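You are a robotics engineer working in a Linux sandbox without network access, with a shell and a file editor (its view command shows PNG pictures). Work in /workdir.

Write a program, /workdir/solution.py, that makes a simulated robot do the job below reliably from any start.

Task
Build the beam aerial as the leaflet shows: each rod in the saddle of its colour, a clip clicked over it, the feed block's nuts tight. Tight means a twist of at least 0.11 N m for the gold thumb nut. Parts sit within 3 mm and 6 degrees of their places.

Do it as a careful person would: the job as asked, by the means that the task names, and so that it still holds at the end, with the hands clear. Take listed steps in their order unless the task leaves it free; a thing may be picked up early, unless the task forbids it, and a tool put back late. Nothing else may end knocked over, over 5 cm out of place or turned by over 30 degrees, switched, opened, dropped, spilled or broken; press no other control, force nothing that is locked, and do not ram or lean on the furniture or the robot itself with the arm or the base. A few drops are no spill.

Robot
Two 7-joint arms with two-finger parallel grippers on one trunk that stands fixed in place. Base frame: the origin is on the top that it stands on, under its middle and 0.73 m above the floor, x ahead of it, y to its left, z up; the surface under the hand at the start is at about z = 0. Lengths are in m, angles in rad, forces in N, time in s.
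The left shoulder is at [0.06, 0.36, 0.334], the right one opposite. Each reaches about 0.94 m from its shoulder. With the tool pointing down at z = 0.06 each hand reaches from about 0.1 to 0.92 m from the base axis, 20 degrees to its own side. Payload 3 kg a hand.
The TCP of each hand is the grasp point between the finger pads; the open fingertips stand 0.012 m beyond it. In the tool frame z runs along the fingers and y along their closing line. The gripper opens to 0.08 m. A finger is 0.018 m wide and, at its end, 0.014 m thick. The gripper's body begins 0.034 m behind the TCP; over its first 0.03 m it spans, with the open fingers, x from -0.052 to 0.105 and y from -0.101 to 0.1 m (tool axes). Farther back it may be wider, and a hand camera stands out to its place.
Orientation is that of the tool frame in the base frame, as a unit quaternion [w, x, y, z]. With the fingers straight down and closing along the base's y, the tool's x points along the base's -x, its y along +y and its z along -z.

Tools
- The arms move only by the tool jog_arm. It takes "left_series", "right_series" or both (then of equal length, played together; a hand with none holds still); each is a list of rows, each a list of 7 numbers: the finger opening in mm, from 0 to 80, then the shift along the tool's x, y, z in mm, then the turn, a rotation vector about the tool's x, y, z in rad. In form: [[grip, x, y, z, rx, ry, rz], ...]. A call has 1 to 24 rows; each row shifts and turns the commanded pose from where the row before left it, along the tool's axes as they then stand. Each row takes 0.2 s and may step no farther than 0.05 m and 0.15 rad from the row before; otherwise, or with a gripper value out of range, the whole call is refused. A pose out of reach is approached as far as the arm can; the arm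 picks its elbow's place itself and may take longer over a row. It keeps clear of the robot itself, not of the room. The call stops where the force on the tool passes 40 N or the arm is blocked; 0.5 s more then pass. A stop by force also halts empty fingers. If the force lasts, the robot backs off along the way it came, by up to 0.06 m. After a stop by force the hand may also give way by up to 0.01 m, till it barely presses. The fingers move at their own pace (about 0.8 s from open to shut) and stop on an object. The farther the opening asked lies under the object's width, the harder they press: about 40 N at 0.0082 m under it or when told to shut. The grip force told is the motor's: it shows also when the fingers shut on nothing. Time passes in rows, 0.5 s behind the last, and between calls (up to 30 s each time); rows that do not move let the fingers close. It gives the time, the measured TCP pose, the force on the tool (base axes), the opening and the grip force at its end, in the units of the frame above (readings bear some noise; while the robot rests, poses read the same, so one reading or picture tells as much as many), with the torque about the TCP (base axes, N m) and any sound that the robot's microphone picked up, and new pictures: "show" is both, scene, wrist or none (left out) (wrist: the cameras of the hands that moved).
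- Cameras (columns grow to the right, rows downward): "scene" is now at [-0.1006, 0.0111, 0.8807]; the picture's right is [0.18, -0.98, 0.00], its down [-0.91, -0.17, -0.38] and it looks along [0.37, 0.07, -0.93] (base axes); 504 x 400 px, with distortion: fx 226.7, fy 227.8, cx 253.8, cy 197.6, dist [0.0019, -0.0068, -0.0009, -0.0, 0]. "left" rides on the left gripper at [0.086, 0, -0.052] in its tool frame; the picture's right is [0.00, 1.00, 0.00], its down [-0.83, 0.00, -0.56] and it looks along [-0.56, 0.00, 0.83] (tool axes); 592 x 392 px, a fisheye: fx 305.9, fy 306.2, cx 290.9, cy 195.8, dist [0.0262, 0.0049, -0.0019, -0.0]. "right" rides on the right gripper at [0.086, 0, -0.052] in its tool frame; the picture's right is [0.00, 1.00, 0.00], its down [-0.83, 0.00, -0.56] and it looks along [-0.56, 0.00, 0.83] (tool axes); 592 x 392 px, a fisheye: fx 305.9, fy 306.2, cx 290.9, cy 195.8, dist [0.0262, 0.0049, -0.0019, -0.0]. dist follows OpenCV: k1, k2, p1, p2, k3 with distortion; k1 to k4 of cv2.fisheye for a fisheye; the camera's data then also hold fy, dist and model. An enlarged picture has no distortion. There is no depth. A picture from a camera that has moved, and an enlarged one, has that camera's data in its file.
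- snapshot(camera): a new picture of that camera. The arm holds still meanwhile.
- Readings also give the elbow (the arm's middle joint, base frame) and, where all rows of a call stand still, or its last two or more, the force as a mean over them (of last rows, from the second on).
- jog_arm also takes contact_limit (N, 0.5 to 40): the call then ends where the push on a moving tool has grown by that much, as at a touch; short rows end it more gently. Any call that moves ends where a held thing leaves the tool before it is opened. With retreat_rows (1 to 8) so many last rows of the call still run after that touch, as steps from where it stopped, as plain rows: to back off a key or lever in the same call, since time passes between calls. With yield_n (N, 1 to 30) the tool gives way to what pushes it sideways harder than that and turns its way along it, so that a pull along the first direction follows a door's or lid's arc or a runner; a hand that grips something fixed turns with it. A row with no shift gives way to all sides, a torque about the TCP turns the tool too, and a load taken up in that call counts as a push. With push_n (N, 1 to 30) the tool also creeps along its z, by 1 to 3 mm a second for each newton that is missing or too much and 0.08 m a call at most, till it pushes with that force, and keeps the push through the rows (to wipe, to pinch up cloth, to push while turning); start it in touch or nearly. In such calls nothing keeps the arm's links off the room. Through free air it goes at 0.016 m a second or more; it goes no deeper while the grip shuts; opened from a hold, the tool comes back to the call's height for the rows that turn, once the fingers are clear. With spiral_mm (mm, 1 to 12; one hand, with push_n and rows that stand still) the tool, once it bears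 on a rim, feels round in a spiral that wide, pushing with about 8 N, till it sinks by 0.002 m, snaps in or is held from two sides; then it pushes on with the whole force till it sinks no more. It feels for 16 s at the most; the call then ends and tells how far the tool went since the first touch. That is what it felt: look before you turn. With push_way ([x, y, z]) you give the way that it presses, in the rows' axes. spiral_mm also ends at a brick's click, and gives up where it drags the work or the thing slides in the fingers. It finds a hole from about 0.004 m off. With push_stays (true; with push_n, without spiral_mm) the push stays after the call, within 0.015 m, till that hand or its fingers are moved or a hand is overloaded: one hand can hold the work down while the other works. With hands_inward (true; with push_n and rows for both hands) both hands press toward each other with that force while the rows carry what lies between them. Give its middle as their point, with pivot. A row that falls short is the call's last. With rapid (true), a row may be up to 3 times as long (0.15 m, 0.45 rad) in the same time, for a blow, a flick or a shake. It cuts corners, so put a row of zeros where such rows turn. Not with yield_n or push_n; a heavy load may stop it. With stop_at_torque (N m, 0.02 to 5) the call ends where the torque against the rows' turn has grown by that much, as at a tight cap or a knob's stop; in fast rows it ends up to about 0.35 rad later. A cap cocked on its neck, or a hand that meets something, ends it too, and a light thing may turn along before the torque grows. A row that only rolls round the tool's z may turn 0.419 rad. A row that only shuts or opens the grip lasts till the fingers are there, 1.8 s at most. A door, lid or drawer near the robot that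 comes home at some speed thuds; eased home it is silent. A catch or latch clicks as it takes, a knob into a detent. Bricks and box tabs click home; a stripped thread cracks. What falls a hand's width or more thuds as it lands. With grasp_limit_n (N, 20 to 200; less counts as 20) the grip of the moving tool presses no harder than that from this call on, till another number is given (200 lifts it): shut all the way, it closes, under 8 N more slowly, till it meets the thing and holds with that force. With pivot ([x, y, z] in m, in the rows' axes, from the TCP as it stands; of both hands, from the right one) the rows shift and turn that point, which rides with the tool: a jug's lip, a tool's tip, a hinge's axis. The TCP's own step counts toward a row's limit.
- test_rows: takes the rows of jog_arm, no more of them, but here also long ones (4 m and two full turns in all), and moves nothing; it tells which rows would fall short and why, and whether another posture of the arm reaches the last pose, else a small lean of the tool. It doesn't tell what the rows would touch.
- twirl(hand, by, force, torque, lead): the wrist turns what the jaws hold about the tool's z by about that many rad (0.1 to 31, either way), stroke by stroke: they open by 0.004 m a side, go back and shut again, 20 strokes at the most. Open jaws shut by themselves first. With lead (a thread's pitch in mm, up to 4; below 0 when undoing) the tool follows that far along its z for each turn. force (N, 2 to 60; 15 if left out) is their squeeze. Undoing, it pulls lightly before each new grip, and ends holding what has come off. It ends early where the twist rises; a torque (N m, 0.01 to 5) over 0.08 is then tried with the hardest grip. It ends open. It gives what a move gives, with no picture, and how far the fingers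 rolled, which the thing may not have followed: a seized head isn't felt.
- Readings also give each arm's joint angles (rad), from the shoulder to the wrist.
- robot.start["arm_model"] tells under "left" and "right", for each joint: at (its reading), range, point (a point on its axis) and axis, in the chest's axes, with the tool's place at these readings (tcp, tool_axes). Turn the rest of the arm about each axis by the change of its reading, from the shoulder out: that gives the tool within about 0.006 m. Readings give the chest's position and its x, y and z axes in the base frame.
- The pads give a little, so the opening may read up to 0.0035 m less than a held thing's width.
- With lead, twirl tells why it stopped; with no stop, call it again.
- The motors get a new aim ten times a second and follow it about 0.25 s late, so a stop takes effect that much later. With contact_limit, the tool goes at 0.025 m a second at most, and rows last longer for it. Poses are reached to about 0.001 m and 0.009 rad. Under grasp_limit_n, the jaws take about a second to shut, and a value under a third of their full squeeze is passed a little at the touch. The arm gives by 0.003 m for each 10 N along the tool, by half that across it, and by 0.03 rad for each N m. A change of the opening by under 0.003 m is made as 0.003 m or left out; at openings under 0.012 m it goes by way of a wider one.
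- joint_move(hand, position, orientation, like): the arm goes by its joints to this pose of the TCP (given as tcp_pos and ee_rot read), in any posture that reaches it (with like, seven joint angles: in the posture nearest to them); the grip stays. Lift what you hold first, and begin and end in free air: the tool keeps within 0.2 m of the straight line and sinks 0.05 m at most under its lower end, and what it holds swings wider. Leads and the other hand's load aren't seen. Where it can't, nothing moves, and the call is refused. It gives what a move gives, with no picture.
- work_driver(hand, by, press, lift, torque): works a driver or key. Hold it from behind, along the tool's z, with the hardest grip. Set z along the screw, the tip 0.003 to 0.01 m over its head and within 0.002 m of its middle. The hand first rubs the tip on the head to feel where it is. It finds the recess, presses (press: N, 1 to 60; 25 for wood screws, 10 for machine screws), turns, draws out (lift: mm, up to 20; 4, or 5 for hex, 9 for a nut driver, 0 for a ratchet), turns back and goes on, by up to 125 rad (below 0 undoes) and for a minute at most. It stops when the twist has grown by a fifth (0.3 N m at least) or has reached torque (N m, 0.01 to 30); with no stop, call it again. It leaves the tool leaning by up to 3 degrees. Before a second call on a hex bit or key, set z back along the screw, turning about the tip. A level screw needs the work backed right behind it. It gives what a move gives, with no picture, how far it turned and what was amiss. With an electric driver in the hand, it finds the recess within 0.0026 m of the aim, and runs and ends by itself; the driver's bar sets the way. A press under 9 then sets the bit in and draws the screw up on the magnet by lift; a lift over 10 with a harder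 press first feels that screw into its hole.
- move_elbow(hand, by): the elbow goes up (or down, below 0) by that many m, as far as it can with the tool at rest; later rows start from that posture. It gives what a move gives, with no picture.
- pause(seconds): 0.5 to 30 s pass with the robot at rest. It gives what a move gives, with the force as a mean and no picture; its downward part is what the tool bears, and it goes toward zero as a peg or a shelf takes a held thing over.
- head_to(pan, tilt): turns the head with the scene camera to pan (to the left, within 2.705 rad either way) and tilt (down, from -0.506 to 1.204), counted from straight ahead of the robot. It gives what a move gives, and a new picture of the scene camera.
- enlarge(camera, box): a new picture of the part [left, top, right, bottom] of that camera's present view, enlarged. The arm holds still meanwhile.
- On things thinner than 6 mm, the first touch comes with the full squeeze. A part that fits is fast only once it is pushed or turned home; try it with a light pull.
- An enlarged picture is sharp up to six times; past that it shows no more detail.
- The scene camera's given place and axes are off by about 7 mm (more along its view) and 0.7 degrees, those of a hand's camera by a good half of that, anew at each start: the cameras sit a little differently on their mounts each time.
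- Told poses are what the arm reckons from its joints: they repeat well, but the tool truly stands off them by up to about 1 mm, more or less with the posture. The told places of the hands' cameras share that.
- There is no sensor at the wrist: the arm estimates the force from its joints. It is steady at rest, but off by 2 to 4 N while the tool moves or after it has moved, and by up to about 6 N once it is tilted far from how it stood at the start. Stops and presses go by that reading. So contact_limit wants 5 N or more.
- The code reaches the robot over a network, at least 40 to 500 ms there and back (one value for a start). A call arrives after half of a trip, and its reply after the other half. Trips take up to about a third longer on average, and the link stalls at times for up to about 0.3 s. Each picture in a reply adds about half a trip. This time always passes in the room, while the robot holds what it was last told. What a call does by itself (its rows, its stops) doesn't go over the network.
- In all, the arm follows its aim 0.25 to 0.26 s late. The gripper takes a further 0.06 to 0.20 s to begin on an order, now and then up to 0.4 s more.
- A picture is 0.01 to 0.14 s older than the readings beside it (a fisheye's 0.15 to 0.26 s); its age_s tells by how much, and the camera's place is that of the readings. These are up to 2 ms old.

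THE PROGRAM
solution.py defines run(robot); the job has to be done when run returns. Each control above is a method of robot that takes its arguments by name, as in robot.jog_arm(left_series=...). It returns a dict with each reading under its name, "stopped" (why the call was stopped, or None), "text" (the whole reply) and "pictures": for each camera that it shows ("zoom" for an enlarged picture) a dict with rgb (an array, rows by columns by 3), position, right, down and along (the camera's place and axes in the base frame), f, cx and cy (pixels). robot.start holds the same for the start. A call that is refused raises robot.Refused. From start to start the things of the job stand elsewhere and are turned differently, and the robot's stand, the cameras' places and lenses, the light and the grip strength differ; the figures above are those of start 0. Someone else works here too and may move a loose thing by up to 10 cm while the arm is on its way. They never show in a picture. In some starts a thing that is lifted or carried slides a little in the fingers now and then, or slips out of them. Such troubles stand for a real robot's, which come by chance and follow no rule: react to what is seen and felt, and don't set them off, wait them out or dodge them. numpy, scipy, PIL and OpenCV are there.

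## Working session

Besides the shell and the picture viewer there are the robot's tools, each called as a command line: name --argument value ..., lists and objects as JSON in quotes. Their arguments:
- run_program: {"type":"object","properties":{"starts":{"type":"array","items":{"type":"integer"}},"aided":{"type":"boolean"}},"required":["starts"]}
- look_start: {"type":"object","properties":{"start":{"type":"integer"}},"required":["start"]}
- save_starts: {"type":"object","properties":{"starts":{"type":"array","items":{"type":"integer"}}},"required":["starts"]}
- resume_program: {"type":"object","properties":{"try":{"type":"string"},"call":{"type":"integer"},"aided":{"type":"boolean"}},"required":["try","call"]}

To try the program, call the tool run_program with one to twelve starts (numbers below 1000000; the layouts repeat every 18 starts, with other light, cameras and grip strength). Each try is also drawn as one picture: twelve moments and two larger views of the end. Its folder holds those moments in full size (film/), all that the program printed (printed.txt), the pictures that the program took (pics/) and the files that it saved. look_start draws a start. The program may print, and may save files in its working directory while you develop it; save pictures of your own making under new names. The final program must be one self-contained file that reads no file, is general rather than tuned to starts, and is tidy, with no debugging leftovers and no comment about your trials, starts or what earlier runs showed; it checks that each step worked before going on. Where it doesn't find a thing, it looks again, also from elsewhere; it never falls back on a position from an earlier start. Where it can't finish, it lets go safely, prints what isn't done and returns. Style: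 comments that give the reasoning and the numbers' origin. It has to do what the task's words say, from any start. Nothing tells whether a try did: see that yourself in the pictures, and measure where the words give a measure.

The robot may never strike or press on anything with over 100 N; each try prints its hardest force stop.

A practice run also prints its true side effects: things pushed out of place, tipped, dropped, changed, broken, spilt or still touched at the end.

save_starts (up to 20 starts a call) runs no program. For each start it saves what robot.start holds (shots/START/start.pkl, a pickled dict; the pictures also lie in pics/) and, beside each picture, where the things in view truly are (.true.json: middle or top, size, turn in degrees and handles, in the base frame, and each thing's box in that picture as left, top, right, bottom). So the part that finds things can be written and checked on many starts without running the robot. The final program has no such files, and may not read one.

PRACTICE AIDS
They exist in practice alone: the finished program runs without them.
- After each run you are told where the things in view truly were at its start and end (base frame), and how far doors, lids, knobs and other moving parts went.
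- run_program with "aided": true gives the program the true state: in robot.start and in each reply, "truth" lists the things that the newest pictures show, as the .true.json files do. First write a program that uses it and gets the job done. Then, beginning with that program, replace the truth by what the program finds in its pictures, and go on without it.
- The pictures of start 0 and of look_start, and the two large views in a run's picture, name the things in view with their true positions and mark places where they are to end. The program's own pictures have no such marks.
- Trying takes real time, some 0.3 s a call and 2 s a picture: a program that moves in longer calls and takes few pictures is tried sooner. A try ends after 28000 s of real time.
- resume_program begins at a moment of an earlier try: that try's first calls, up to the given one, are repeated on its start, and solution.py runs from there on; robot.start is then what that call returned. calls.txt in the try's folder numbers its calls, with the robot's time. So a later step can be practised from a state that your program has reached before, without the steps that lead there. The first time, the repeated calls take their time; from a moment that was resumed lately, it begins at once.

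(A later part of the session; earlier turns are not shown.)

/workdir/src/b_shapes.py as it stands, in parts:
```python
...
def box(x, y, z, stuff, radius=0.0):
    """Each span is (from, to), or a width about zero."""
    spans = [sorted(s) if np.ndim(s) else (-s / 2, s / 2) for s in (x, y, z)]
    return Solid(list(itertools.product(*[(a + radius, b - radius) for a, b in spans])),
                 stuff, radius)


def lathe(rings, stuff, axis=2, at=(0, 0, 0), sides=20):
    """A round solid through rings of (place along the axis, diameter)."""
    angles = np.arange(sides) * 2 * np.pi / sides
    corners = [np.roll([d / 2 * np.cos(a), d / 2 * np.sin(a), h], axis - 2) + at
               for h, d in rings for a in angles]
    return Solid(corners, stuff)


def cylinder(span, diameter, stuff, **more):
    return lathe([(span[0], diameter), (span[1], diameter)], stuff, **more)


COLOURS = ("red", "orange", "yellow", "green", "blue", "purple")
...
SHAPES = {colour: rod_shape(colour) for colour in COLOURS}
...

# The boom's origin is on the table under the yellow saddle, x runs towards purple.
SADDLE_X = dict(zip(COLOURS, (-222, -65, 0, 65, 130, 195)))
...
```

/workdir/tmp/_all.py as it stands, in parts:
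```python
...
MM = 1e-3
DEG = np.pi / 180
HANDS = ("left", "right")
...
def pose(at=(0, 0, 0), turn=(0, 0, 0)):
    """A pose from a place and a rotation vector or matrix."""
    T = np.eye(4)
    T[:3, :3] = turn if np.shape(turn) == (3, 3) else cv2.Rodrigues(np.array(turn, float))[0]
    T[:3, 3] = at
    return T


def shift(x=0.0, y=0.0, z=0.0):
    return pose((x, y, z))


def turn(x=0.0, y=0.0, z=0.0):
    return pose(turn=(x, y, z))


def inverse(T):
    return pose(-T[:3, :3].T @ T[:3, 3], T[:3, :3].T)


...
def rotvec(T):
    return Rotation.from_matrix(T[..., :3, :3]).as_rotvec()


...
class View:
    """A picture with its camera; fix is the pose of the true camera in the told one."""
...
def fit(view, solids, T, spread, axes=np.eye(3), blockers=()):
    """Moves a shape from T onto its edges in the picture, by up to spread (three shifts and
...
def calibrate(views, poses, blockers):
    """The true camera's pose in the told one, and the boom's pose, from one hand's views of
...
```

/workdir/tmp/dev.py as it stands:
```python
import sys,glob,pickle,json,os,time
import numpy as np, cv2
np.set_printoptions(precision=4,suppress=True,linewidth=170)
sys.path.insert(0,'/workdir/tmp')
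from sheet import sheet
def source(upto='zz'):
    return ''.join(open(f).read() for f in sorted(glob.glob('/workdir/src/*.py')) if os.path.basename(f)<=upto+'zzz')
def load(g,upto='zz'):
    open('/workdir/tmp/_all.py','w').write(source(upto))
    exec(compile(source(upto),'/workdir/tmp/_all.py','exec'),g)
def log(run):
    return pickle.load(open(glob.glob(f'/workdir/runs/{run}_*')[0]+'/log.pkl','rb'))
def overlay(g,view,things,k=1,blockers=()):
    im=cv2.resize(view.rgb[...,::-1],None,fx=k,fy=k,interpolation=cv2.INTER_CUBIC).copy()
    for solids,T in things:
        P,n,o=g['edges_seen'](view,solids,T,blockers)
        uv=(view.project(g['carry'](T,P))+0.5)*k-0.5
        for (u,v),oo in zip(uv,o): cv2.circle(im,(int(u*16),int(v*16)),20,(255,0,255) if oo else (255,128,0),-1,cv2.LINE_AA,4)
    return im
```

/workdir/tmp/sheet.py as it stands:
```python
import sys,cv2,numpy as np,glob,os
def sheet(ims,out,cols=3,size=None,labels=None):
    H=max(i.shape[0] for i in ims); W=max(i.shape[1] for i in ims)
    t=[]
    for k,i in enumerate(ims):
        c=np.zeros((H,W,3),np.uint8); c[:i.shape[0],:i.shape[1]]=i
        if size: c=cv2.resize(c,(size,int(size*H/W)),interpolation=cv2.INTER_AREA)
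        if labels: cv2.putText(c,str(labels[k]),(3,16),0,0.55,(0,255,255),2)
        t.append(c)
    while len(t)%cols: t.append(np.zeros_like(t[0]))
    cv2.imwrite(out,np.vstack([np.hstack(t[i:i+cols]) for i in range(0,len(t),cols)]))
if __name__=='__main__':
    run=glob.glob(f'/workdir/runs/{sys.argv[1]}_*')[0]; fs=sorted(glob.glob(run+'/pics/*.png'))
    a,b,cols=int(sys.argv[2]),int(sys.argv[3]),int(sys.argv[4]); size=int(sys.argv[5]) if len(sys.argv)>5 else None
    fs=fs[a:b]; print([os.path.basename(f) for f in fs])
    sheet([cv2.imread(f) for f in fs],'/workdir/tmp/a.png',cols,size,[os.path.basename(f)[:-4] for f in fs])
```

View /workdir/tmp/a.png

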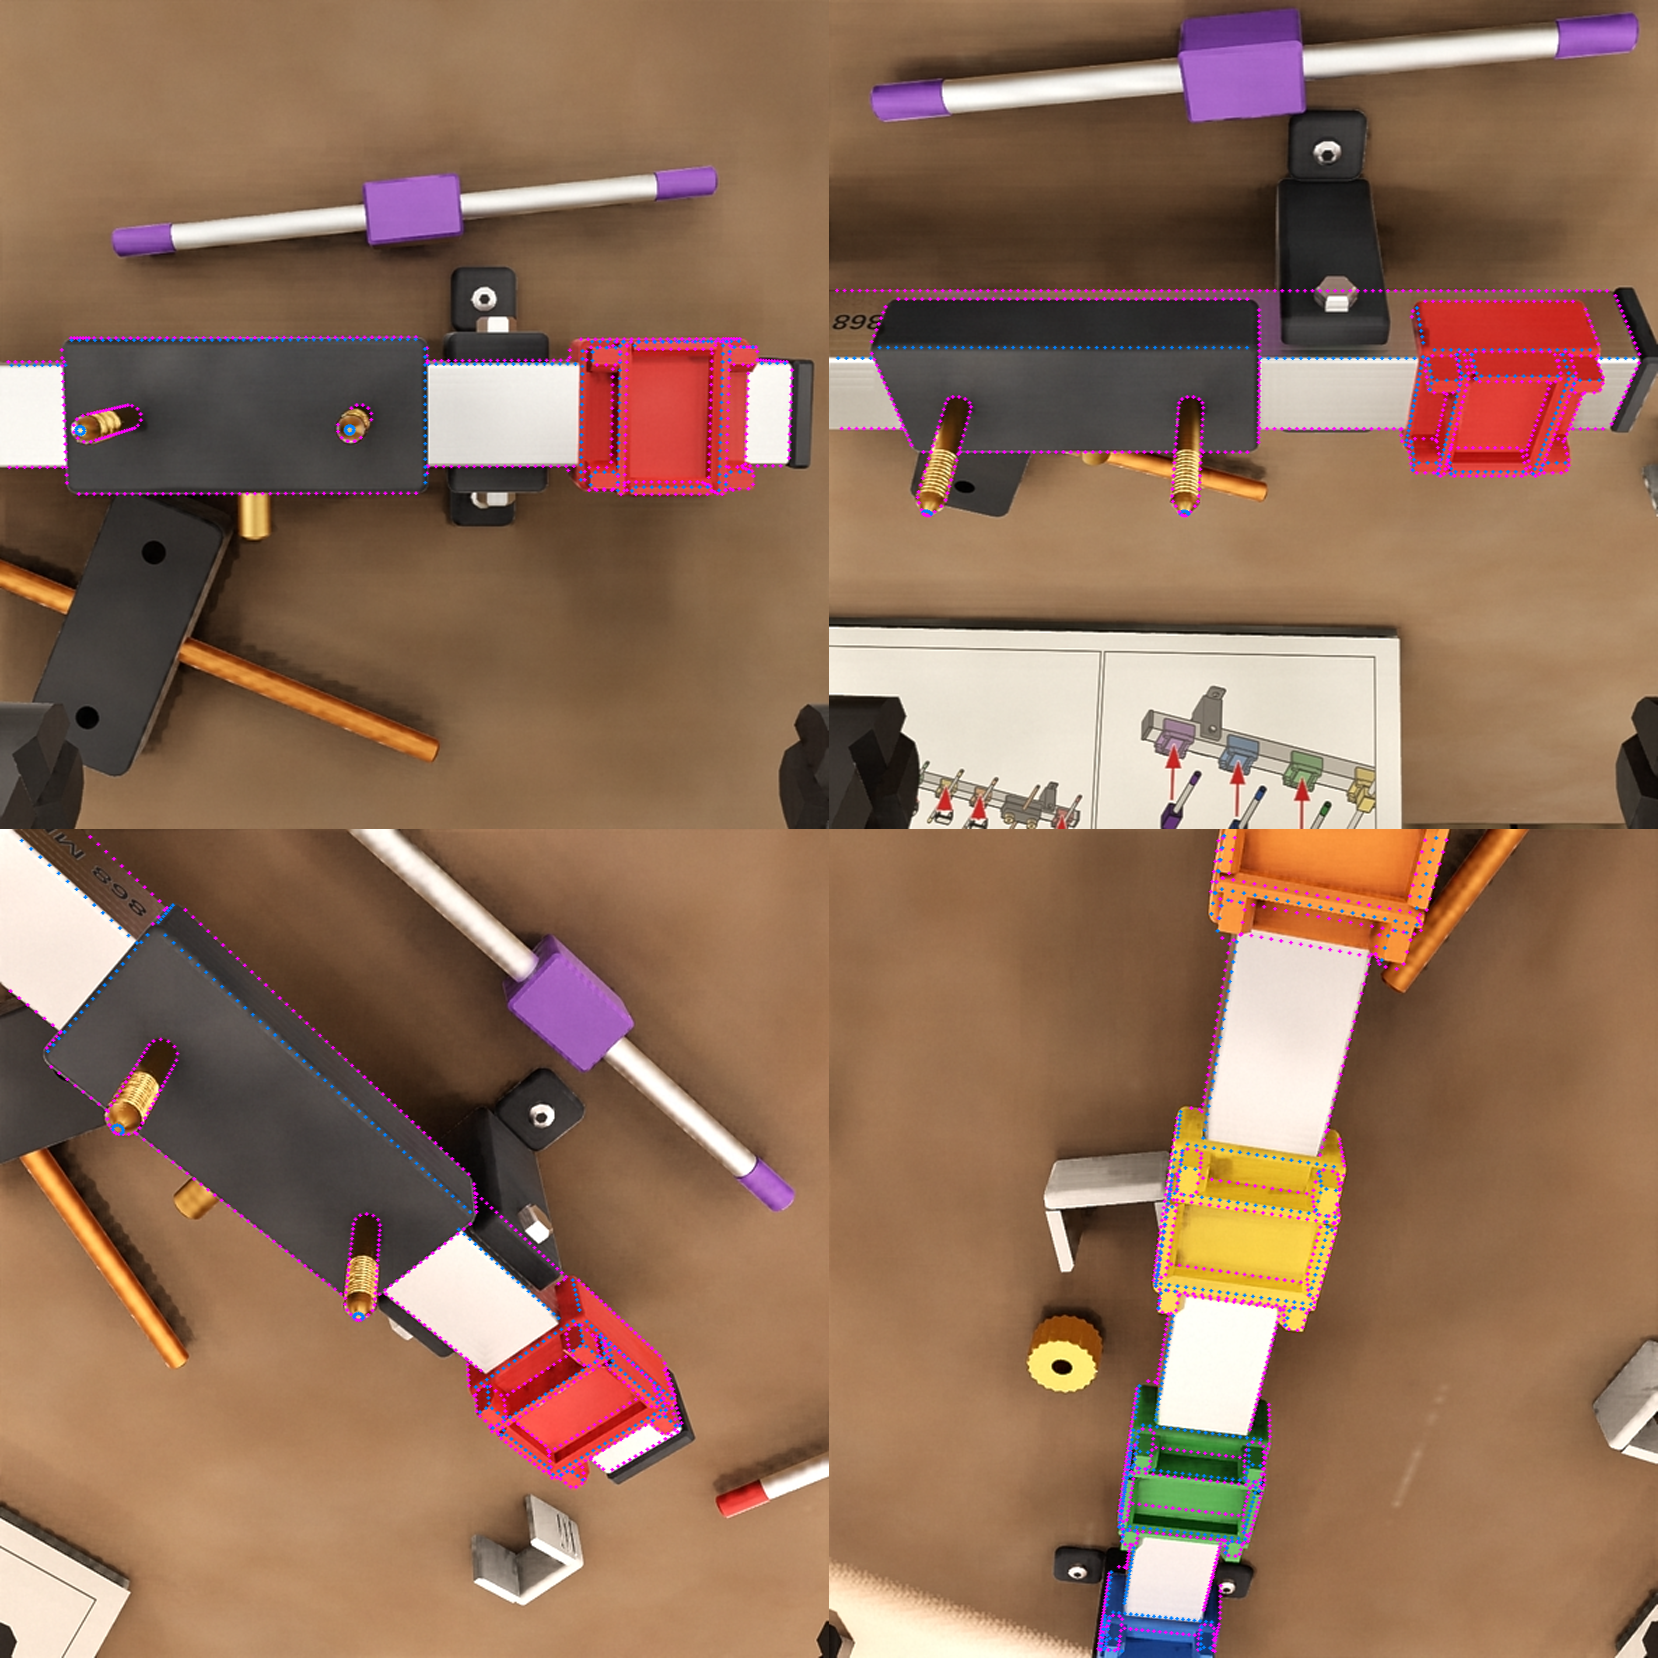

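```bash
cd /workdir; python3 - <<'E'
s=open('src/b_shapes.py').read()
i=s.index("# The boom's origin")
s=s[:i]+'''# The boom's origin is on the table under the yellow saddle; x runs towards purple.
SADDLE_X = dict(zip(COLOURS, (-227.8, -67, 0, 67, 134, 201)))
SEAT_X = -147.4
STUD_X = (SEAT_X - 22, SEAT_X + 22)
STAND_X = (-193, 167.5)
DECK = 52  # height of the saddles' floors and of the feed block's seat
WALL = 58  # height of the saddles' walls and guide posts
STUD_TOP = 77.5


def saddle_shape(colour):
    x = SADDLE_X[colour]
    solids = [box((x - 16, x + 16), 29, (38, DECK), colour, 1.5)]
    for s in (-1, 1):
        solids += [box((x + s * 8.7, x + s * 10), 28.2, (DECK, WALL), colour),
                   box((x - 7.4, x + 7.4), (s * 12.7, s * 14.1), (DECK, WALL), colour)]
        solids += [box((x + s * 10, x + s * 15), (t * 10, t * 13.1), (DECK, WALL), colour)
                   for t in (-1, 1)]
    return solids


def boom_shape():
    solids = [box((-254, 228), 20.2, (30, 50), "pale", 0.8),
              box((-257.5, -254), 21.6, (29.2, 50.8), "black", 0.8),
              box((228, 231.5), 21.6, (29.2, 50.8), "black", 0.8),
              box((SEAT_X - 35, SEAT_X + 35), 30, (38, DECK), "black", 1.5),
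              cylinder((15, 24), 6, "gold", axis=1, at=(SEAT_X, 0, 45), sides=12)]
    solids += [lathe([(DECK, 4.8), (STUD_TOP - 3, 4.8), (STUD_TOP, 1.4)], "gold", at=(x, 0, 0),
                     sides=12) for x in STUD_X]
    for x, s in itertools.product(STAND_X, (-1, 1)):
        solids += [box((x - 10, x + 10), (s * 10, s * 16), (0, 47), "black", 1.0),
                   box((x - 7.5, x + 7.5), (s * 16, s * 32), (0, 4), "black", 1.0)]
    return solids + [solid for colour in COLOURS for solid in saddle_shape(colour)]


SHAPES["boom"] = boom_shape()

'''
open('src/b_shapes.py','w').write(s)
E
cat > tmp/t1.py <<'E'
from dev import *; load(globals())
out={}
for h in HANDS:
    V=[View(r['pictures']['zoom']) for n,r in log('006') if n=='boom' and r['hand']==h]
    B=pose((0.3808,0.007,0),(0,0,-np.pi/2)); Ts=[]
    for v in V:
        T,q=fit(v,SHAPES['boom'],B,[9*MM,9*MM,7*MM,.7*DEG,.7*DEG,1*DEG]); 
        T,q=fit(v,SHAPES['boom'],T,[3*MM,3*MM,3*MM,.7*DEG,.7*DEG,1*DEG]); Ts.append(T); print(T[:3,3],rotvec(T)/DEG,q)
    fix,B=calibrate(V,Ts,[()]*len(V)); print(h,fix[:3,3]/MM,rotvec(fix)/DEG,B[:3,3],rotvec(B)/DEG)
    out[h]=fix,B
    V=[View(v.picture,fix) for v in V]
    print(np.array([np.r_[(T[:2,3]-B[:2,3])/MM,q] for T,q in (fit(v,SHAPES['boom'],B,[2*MM,2*MM,0,0,0,0]) for v in V)]).T)
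    if h=='left': ims=[overlay(globals(),V[i],[(SHAPES['boom'],B)]) for i in (1,3,7)]
pickle.dump(out,open('tmp/cal1.pkl','wb'))
L=log('006'); fix=out['right'][0]
P={'clip':pose((0.266,-0.014,0.008),(0,0,-164*DEG))@turn(x=-np.pi/2),'nut':shift(0.246,0.064,0.0065),'blue':pose((0.201,-0.074,0.007),(0,0,104*DEG)),'block':pose((0.436,0.117,0.007),(0,0,-23*DEG))}
P['clip']=pose((0.266,-0.014,0.008),(0,0,-74*DEG))@turn(x=-np.pi/2)
for k,(n,r) in enumerate(L):
    if n in P:
        v=View(r['pictures']['zoom'],fix); T,q=fit(v,SHAPES[n],P[n],[3*MM,3*MM,0,0,0,3*DEG]); print(k,n,T[:3,3],rotvec(T@inverse(P[n]))/DEG,q)
        if k in (16,17,20,21,22,28,29): ims.append(overlay(globals(),v,[(SHAPES[n],T)]))
sheet(ims[:9],'tmp/a.png',3)
E
python3 tmp/t1.py
```

```text
[0.3841 0.0059 0.0077] [  0.0248   0.1374 -90.0039] 0.7202095021691052
[0.3771 0.0063 0.0084] [  0.0962   0.0254 -89.8021] 0.6596533352589063
[0.3797 0.0061 0.0084] [  0.0918   0.1418 -89.9293] 0.6500928907110582
[0.3789 0.0069 0.0084] [  0.0264   0.3251 -89.9915] 0.7136829067207885
[0.3844 0.0063 0.0084] [ -0.1311  -0.0619 -89.9094] 0.7782551249589879
[0.3764 0.0065 0.0091] [ -0.0595  -0.1595 -90.0333] 0.7042875480199129
[0.3795 0.0061 0.0093] [ -0.0327  -0.0386 -89.97  ] 0.7086848437949091
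[0.3791 0.0072 0.0093] [ -0.0752  -0.0317 -90.0693] 0.7467936917461836
left [-0.0124 -5.5678  8.6363] [-0.067   0.1295  0.0225] [ 0.3796  0.0066 -0.0008] [ -0.0086  -0.0119 -89.9731]
[[ 0.2394 -0.4081 -0.0892 -0.0382  0.4002 -0.1327  0.0185 -0.0263]
 [-0.3723 -0.0843 -0.3058 -0.1959  0.1686  0.4006  0.0742  0.2795]
 [ 0.7165  0.6561  0.6512  0.6999  0.7738  0.6844  0.7298  0.7204]]
[0.3814 0.0094 0.0002] [  0.2482  -0.2061 -90.0168] 0.7651252863106153
[0.3811 0.0094 0.0006] [  0.2292  -0.1053 -89.9277] 0.7105281677612367
[0.3789 0.0082 0.0011] [  0.1237   0.214  -89.9972] 0.7341912989939153
[ 0.3824  0.0074 -0.0003] [ -0.0977  -0.2179 -89.8504] 0.7308708347119716
[0.3812 0.0096 0.0001] [  0.2115  -0.0524 -90.0527] 0.7304838881035755
[0.3813 0.0096 0.0004] [  0.2576  -0.0842 -89.9485] 0.664194548257467
[0.3788 0.009  0.0006] [  0.2651   0.2774 -89.967 ] 0.7182533318152595
[0.3827 0.0073 0.0002] [ -0.1339  -0.1709 -89.9422] 0.7347686710863001
[ 0.3811  0.0091 -0.0001] [  0.0159  -0.1436 -90.1171] 0.7114440733113055
[0.3817 0.0094 0.0003] [  0.1712  -0.189  -90.0731] 0.7352562860985654
[0.3785 0.0083 0.0002] [  0.0235   0.1665 -89.9423] 0.7165824944472278
[0.3829 0.0075 0.0003] [ -0.0749  -0.2692 -89.9354] 0.7471770351319873
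[ 0.381   0.009  -0.0004] [  0.2295  -0.2891 -90.0282] 0.7280419071970347
[ 0.3816  0.009  -0.0002] [  0.1452  -0.0676 -89.9509] 0.6551319237403503
[0.3782 0.0078 0.0002] [ -0.2368   0.1043 -90.042 ] 0.6987562040154357
[ 0.382   0.0098 -0.0003] [  0.0197   0.0069 -89.9574] 0.7341862987310954
right [-1.7641  0.7786 -0.4652] [ 0.3418 -0.1263 -0.06  ] [0.3806 0.0071 0.0003] [ -0.0235  -0.0221 -89.9824]
[[ 0.0578  0.0507  0.1455 -0.0678 -0.0115  0.0303  0.0757 -0.0747  0.1914  0.4765 -0.1992 -0.079  -0.0845  0.0949 -0.2489 -0.023 ]
 [ 0.061   0.006  -0.182   0.0586  0.2116  0.2379  0.3759 -0.1117 -0.0833  0.1252  0.0562  0.2212 -0.2749 -0.2908 -0.4568  0.173 ]
 [ 0.7702  0.6896  0.7279  0.728   0.7469  0.6579  0.717   0.717   0.7208  0.7257  0.7319  0.7462  0.7316  0.6538  0.7026  0.7398]]
16 block [0.4366 0.116  0.007 ] [ 0.    0.   -0.08] 0.8722844626437142
17 block [0.4362 0.1161 0.007 ] [ 0.      0.     -0.1651] 0.845998485420704
18 clip [ 0.2656 -0.0135  0.008 ] [-0.    -0.    -0.203] 0.2389749025859072
19 nut [0.2465 0.0637 0.0065] [0.     0.     0.1559] 0.6278223548209603
20 clip [ 0.268  -0.0165  0.008 ] [ 0.      0.     -1.2213] 0.21372619135326995
21 nut [0.2464 0.0637 0.0065] [0.     0.     0.2393] 0.5669485859187303
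22 clip [ 0.2639 -0.0158  0.008 ] [ 0.     -0.      1.3226] 0.15870175308797393
23 nut [0.2462 0.0639 0.0065] [0.     0.     0.3222] 0.6191318832541507
24 clip [ 0.2695 -0.0132  0.008 ] [ 0.     -0.      0.1374] 0.2698138746107675
25 nut [0.2464 0.0638 0.0065] [0.     0.     0.0852] 0.608682366191698
26 blue [ 0.2016 -0.0747  0.007 ] [0.    0.    0.087] 0.9035897833693142
27 blue [ 0.2015 -0.0748  0.007 ] [0.     0.     0.0738] 0.9015626998658934
28 blue [ 0.2021 -0.0747  0.007 ] [0.     0.     0.2779] 0.8538658231942546
29 blue [ 0.2018 -0.0749  0.007 ] [0.     0.     0.1201] 0.869012514717645
30 blue [ 0.2011 -0.0735  0.007 ] [0.    0.    0.078] 0.6712728729375755
31 blue [ 0.2011 -0.0736  0.007 ] [0.     0.     0.0754] 0.8330766285312867
```

View /workdir/tmp/a.png

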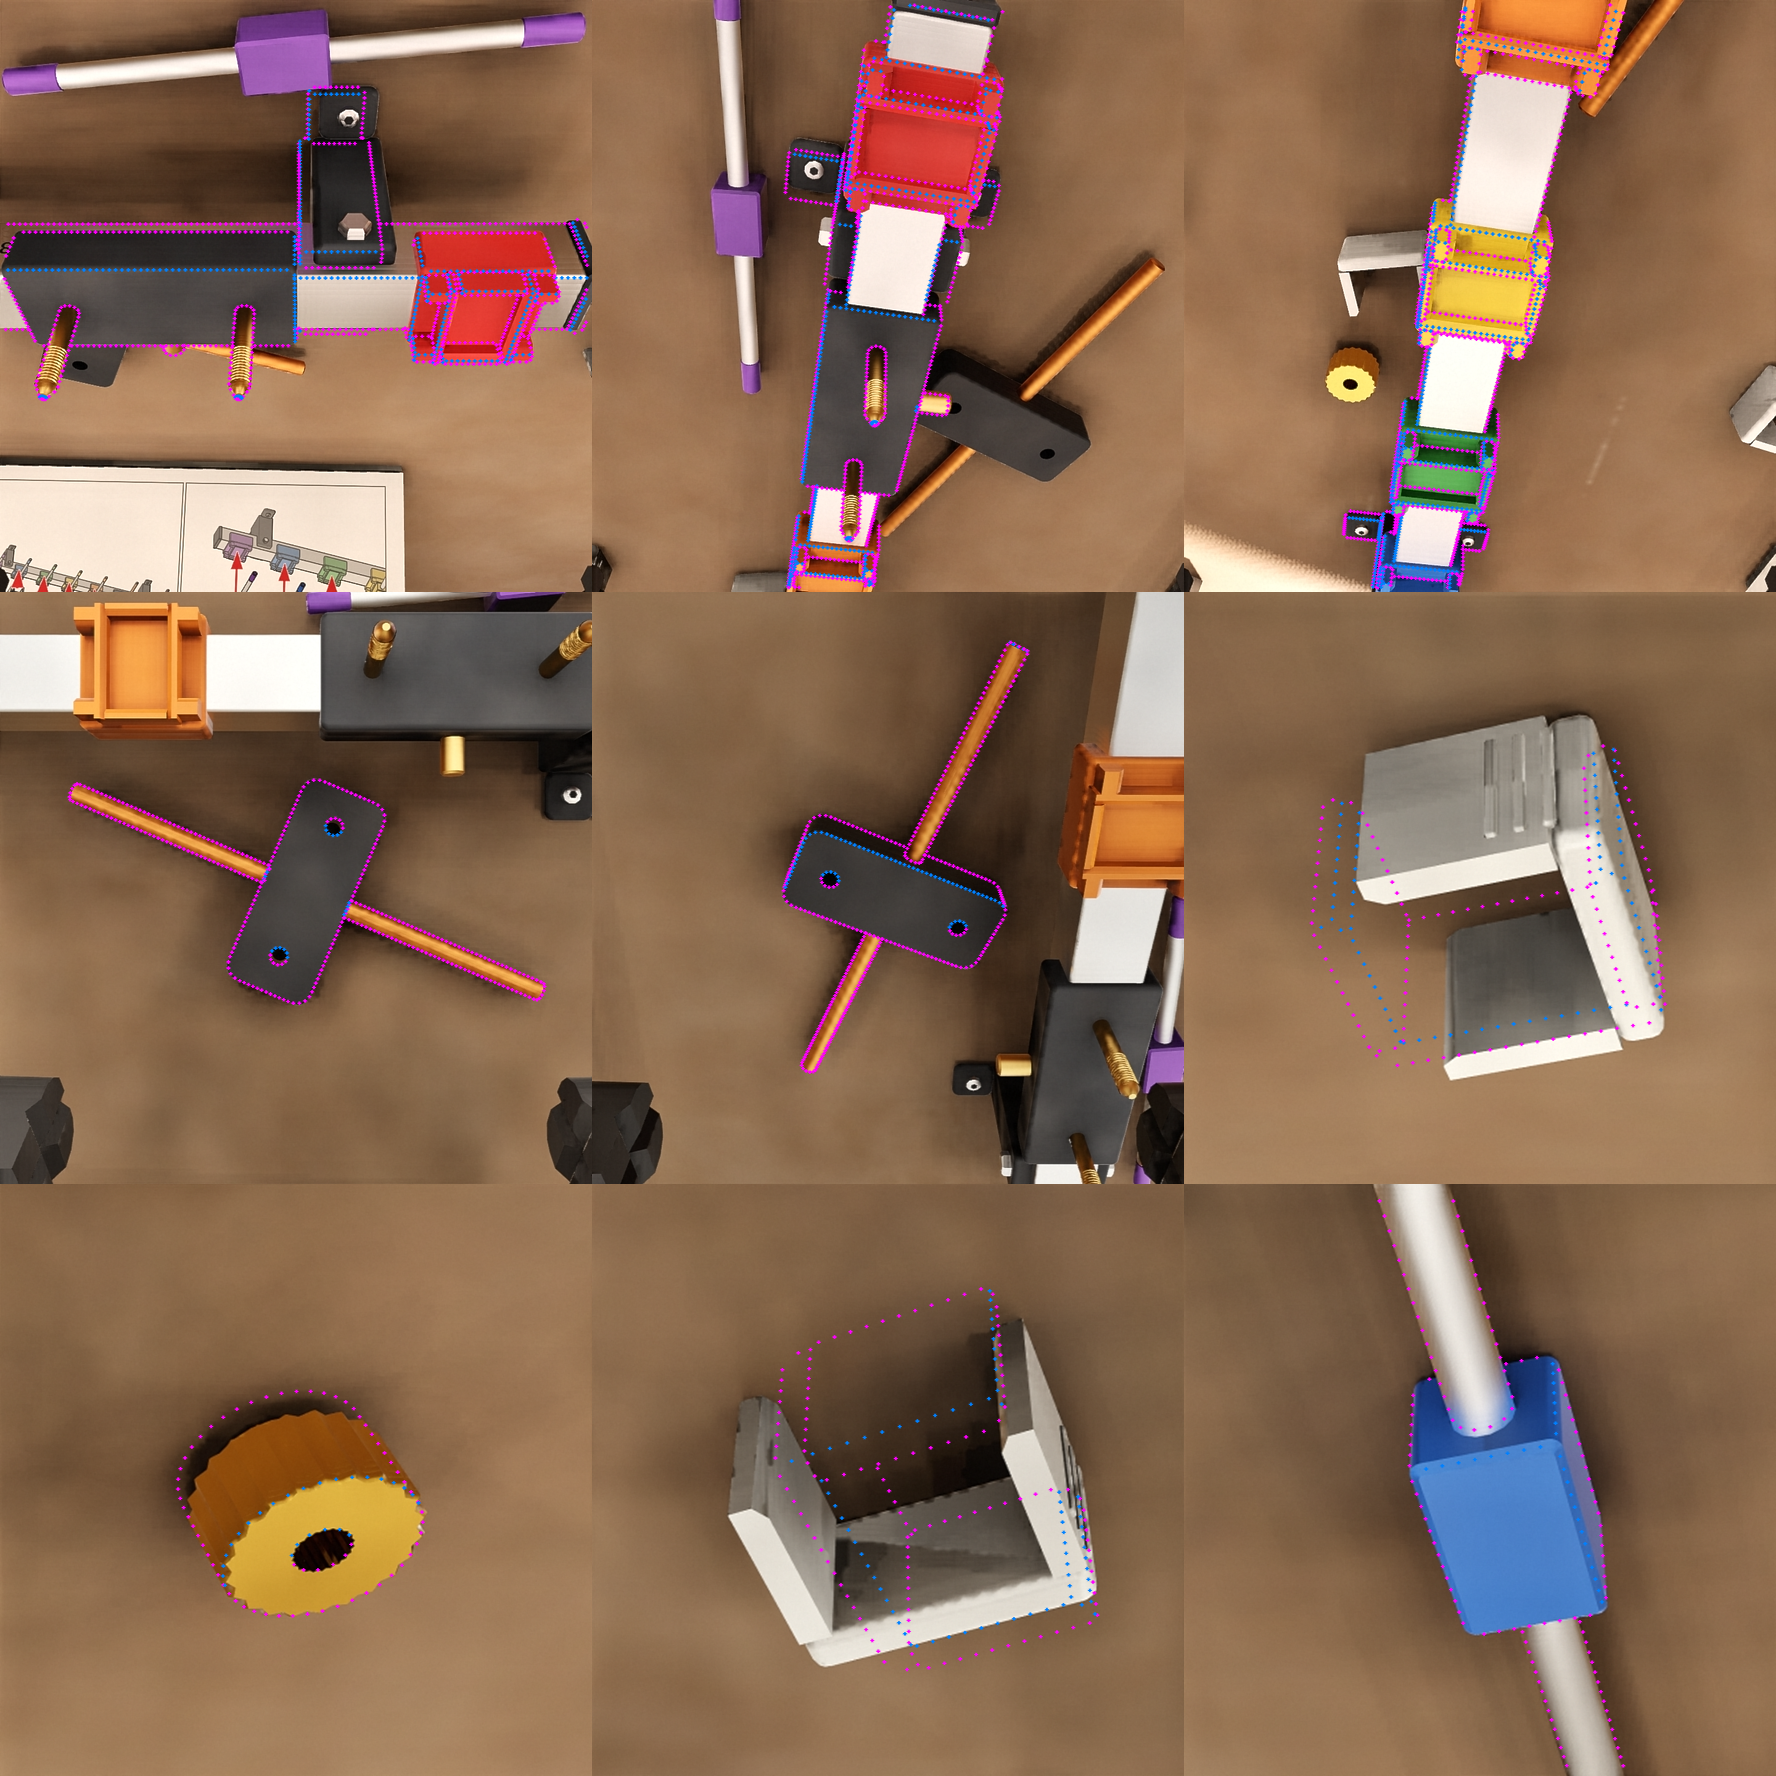

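```bash
cd /workdir; ls -la . src tmp runs; wc -l src/*.py; cat src/a_head.py src/b_shapes.py
```

```text
.:
total 40
drwxr-xr-x  8 agent agent 4096 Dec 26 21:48 .
drwxr-xr-x 22 root  root  4096 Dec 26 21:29 ..
drwxr-xr-x  2 agent agent 4096 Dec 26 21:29 pics
drwxr-xr-x  7 agent agent 4096 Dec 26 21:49 runs
drwxr-xr-x 20 agent agent 4096 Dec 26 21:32 shots
-rw-r--r--  1 agent agent 4418 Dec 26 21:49 solution.py
drwxr-xr-x  2 agent agent 4096 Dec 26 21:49 src
drwxr-xr-x  3 agent agent 4096 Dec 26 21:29 start0
drwxr-xr-x  2 agent agent 4096 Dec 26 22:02 tmp

runs:
total 28
drwxr-xr-x 7 agent agent 4096 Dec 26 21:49 .
drwxr-xr-x 8 agent agent 4096 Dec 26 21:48 ..
drwxr-xr-x 3 agent agent 4096 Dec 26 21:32 002_start1
drwxr-xr-x 4 agent agent 4096 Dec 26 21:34 003_start0
drwxr-xr-x 4 agent agent 4096 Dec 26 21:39 004_start0
drwxr-xr-x 4 agent agent 4096 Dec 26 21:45 005_start0
drwxr-xr-x 4 agent agent 4096 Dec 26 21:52 006_start0

src:
total 36
drwxr-xr-x 2 agent agent 4096 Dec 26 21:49 .
drwxr-xr-x 8 agent agent 4096 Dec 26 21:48 ..
-rw-r--r-- 1 agent agent 1430 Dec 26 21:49 a_head.py
-rw-r--r-- 1 agent agent 6281 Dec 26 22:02 b_shapes.py
-rw-r--r-- 1 agent agent 4708 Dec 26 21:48 c_view.py
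-rw-r--r-- 1 agent agent 6760 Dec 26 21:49 d_fit.py

tmp:
total 13232
drwxr-xr-x 2 agent agent    4096 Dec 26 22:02 .
drwxr-xr-x 8 agent agent    4096 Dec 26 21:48 ..
-rw-r--r-- 1 agent agent   19179 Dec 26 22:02 _all.py
-rw-r--r-- 1 agent agent 3632288 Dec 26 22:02 a.png
-rw-r--r-- 1 agent agent 2187529 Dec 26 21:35 b.png
-rw-r--r-- 1 agent agent    3934 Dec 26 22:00 ba.py
-rw-r--r-- 1 agent agent    3146 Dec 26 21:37 base.py
-rw-r--r-- 1 agent agent    1534 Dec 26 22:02 cal0.pkl
-rw-r--r-- 1 agent agent     781 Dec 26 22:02 cal1.pkl
-rw-r--r-- 1 agent agent     973 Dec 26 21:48 dev.py
-rw-r--r-- 1 agent agent 2604156 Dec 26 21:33 m0.png
-rw-r--r-- 1 agent agent 2559320 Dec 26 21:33 m1.png
-rw-r--r-- 1 agent agent 2466672 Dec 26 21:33 m2.png
-rw-r--r-- 1 agent agent     839 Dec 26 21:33 mont.py
-rw-r--r-- 1 agent agent     981 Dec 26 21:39 sheet.py
-rw-r--r-- 1 agent agent    1419 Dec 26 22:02 t1.py
-rw-r--r-- 1 agent agent    1331 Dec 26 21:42 tri.py
-rw-r--r-- 1 agent agent   22837 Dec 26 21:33 truth.txt
   62 src/a_head.py
  137 src/b_shapes.py
   96 src/c_view.py
  119 src/d_fit.py
  414 total
import itertools

import cv2
import numpy as np
from scipy.optimize import least_squares
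from scipy.spatial import ConvexHull
from scipy.spatial.transform import Rotation

MM = 1e-3
DEG = np.pi / 180
HANDS = ("left", "right")
UP = np.array([0.0, 0.0, 1.0])


# ----------------------------------------------------------------------------------------
# Poses are 4 x 4 matrices in the base frame.
# ----------------------------------------------------------------------------------------

def pose(at=(0, 0, 0), turn=(0, 0, 0)):
    """A pose from a place and a rotation vector or matrix."""
    T = np.eye(4)
    T[:3, :3] = turn if np.shape(turn) == (3, 3) else cv2.Rodrigues(np.array(turn, float))[0]
    T[:3, 3] = at
    return T


def shift(x=0.0, y=0.0, z=0.0):
    return pose((x, y, z))


def turn(x=0.0, y=0.0, z=0.0):
    return pose(turn=(x, y, z))


def inverse(T):
    return pose(-T[:3, :3].T @ T[:3, 3], T[:3, :3].T)


def carry(T, points):
    return np.asarray(points) @ T[:3, :3].T + T[:3, 3]


def rotvec(T):
    return Rotation.from_matrix(T[..., :3, :3]).as_rotvec()


def norm(v):
    return np.linalg.norm(v, axis=-1)


def unit(v):
    return v / np.maximum(norm(v), 1e-12)[..., None]


def apart(A, B):
    """The distance and the angle between two poses."""
    return norm(A[:3, 3] - B[:3, 3]), norm(rotvec(inverse(A) @ B))


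def ramp(x, zero, one):
    return np.clip((x - zero) / (one - zero), 0, 1)


# ----------------------------------------------------------------------------------------
# Shapes: unions of convex solids. Sizes are in mm, measured in enlarged pictures.
# ----------------------------------------------------------------------------------------

class Solid:
    """The convex hull of some corners (mm), grown by the radius of its rounded edges."""

    def __init__(self, corners, stuff, radius=0.0):
        self.corners = np.array(corners, float) * MM
        self.stuff, self.radius = stuff, radius * MM
        hull = ConvexHull(self.corners)
        self.planes = np.unique(hull.equations.round(7), axis=0)
        self.planes[:, 3] -= self.radius
        edges = []
        for face, neighbours in enumerate(hull.neighbors):
            for corner, other in enumerate(neighbours):
                n1, n2 = hull.equations[face, :3], hull.equations[other, :3]
                if other > face and n1 @ n2 < 0.9999:
                    a, b = self.corners[np.delete(hull.simplices[face], corner)]
                    count = max(1, round(norm(b - a) / (1.5 * MM)))
                    for t in (np.arange(count) + 0.5) / count:
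                        edges.append([a + t * (b - a), unit(b - a), n1, n2])
        # Points along the edges, each with the edge's direction and its two faces' normals.
        self.points, self.along, self.n1, self.n2 = np.array(edges).transpose(1, 0, 2)
        self.middle = self.corners.mean(0)
        self.reach = norm(self.corners - self.middle).max() + self.radius

    def hides(self, eye, points):
        """Which points this solid hides from the eye. Its skin, where its own edges lie,
        doesn't count."""
        offsets = self.planes[:, 3] + 0.1 * MM + 0.45 * self.radius
        at_eye, at_point = self.planes[:, :3] @ eye + offsets, points @ self.planes[:, :3].T + offsets
        with np.errstate(divide="ignore", invalid="ignore"):
            t = at_eye / (at_eye - at_point)
        enter = np.where((at_eye > 0) & (at_point <= 0), t, 0).max(1)
        leave = np.where((at_eye <= 0) & (at_point > 0), t, 1).min(1)
        return (enter < leave) & ~((at_eye > 0) & (at_point > 0)).any(1)

    def gap(self, points):
        """The points' distance from the solid: exact beside a face, a little less at a corner."""
        return (points @ self.planes[:, :3].T + self.planes[:, 3]).max(-1)


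def box(x, y, z, stuff, radius=0.0):
    """Each span is (from, to), or a width about zero."""
    spans = [sorted(s) if np.ndim(s) else (-s / 2, s / 2) for s in (x, y, z)]
    return Solid(list(itertools.product(*[(a + radius, b - radius) for a, b in spans])),
                 stuff, radius)


def lathe(rings, stuff, axis=2, at=(0, 0, 0), sides=20):
    """A round solid through rings of (place along the axis, diameter)."""
    angles = np.arange(sides) * 2 * np.pi / sides
    corners = [np.roll([d / 2 * np.cos(a), d / 2 * np.sin(a), h], axis - 2) + at
               for h, d in rings for a in angles]
    return Solid(corners, stuff)


def cylinder(span, diameter, stuff, **more):
    return lathe([(span[0], diameter), (span[1], diameter)], stuff, **more)


COLOURS = ("red", "orange", "yellow", "green", "blue", "purple")
ROD_LENGTH = dict(zip(COLOURS, (174, 153, 150, 147, 144, 140)))

# Each part has its origin in its middle and, once it is built in, x along the boom and z up.


def rod_shape(colour):
    end = ROD_LENGTH[colour] / 2
    solids = [box(14, 22, 14, colour, 1.0)]
    for s in (-1, 1):
        solids += [cylinder((s * 11, s * (end - 14)), 6, "pale", axis=1, sides=12),
                   cylinder((s * (end - 14), s * end), 7, colour, axis=1, sides=12)]
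    return solids


def block_shape():
    outline = [(sx * (29 + 4 * np.cos(a)), sy * (9 + 4 * np.sin(a)), z) for sx in (-1, 1)
               for sy in (-1, 1) for a in np.linspace(0, np.pi / 2, 5) for z in (-6, 6)]
    return [Solid(outline, "black", 1.0)] + [
        solid for s in (-1, 1) for solid in (
            cylinder((s * 14, s * 82), 6, "orange", axis=1, sides=12),
            cylinder((-7.05, 7.05), 5.6, "hole", at=(s * 22, 0, 0), sides=12))]


def nut_shape():
    return [cylinder((-6.5, 6.5), 17.5, "gold"), cylinder((-6.55, 6.55), 5.4, "hole", sides=12)]


def clip_shape():
    leg = [(10.5, 7), (13.5, 7), (13.5, -10), (11.7, -10), (10.5, -8.5)]
    return [box(27, 16, (6.5, 10), "pale", 0.9)] + [
        Solid([(s * x, y, z) for x, z in leg for y in (-8, 8)], "pale") for s in (-1, 1)]


SHAPES = {colour: rod_shape(colour) for colour in COLOURS}
SHAPES.update(block=block_shape(), nut=nut_shape(), clip=clip_shape())

# The boom's origin is on the table under the yellow saddle; x runs towards purple.
SADDLE_X = dict(zip(COLOURS, (-227.8, -67, 0, 67, 134, 201)))
SEAT_X = -147.4
STUD_X = (SEAT_X - 22, SEAT_X + 22)
STAND_X = (-193, 167.5)
DECK = 52  # height of the saddles' floors and of the feed block's seat
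WALL = 58  # height of the saddles' walls and guide posts
STUD_TOP = 77.5


def saddle_shape(colour):
    x = SADDLE_X[colour]
    solids = [box((x - 16, x + 16), 29, (38, DECK), colour, 1.5)]
    for s in (-1, 1):
        solids += [box((x + s * 8.7, x + s * 10), 28.2, (DECK, WALL), colour),
                   box((x - 7.4, x + 7.4), (s * 12.7, s * 14.1), (DECK, WALL), colour)]
        solids += [box((x + s * 10, x + s * 15), (t * 10, t * 13.1), (DECK, WALL), colour)
                   for t in (-1, 1)]
    return solids


def boom_shape():
    solids = [box((-254, 228), 20.2, (30, 50), "pale", 0.8),
              box((-257.5, -254), 21.6, (29.2, 50.8), "black", 0.8),
              box((228, 231.5), 21.6, (29.2, 50.8), "black", 0.8),
              box((SEAT_X - 35, SEAT_X + 35), 30, (38, DECK), "black", 1.5),
              cylinder((15, 24), 6, "gold", axis=1, at=(SEAT_X, 0, 45), sides=12)]
    solids += [lathe([(DECK, 4.8), (STUD_TOP - 3, 4.8), (STUD_TOP, 1.4)], "gold", at=(x, 0, 0),
                     sides=12) for x in STUD_X]
    for x, s in itertools.product(STAND_X, (-1, 1)):
        solids += [box((x - 10, x + 10), (s * 10, s * 16), (0, 47), "black", 1.0),
                   box((x - 7.5, x + 7.5), (s * 16, s * 32), (0, 4), "black", 1.0)]
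    return solids + [solid for colour in COLOURS for solid in saddle_shape(colour)]


SHAPES["boom"] = boom_shape()
```

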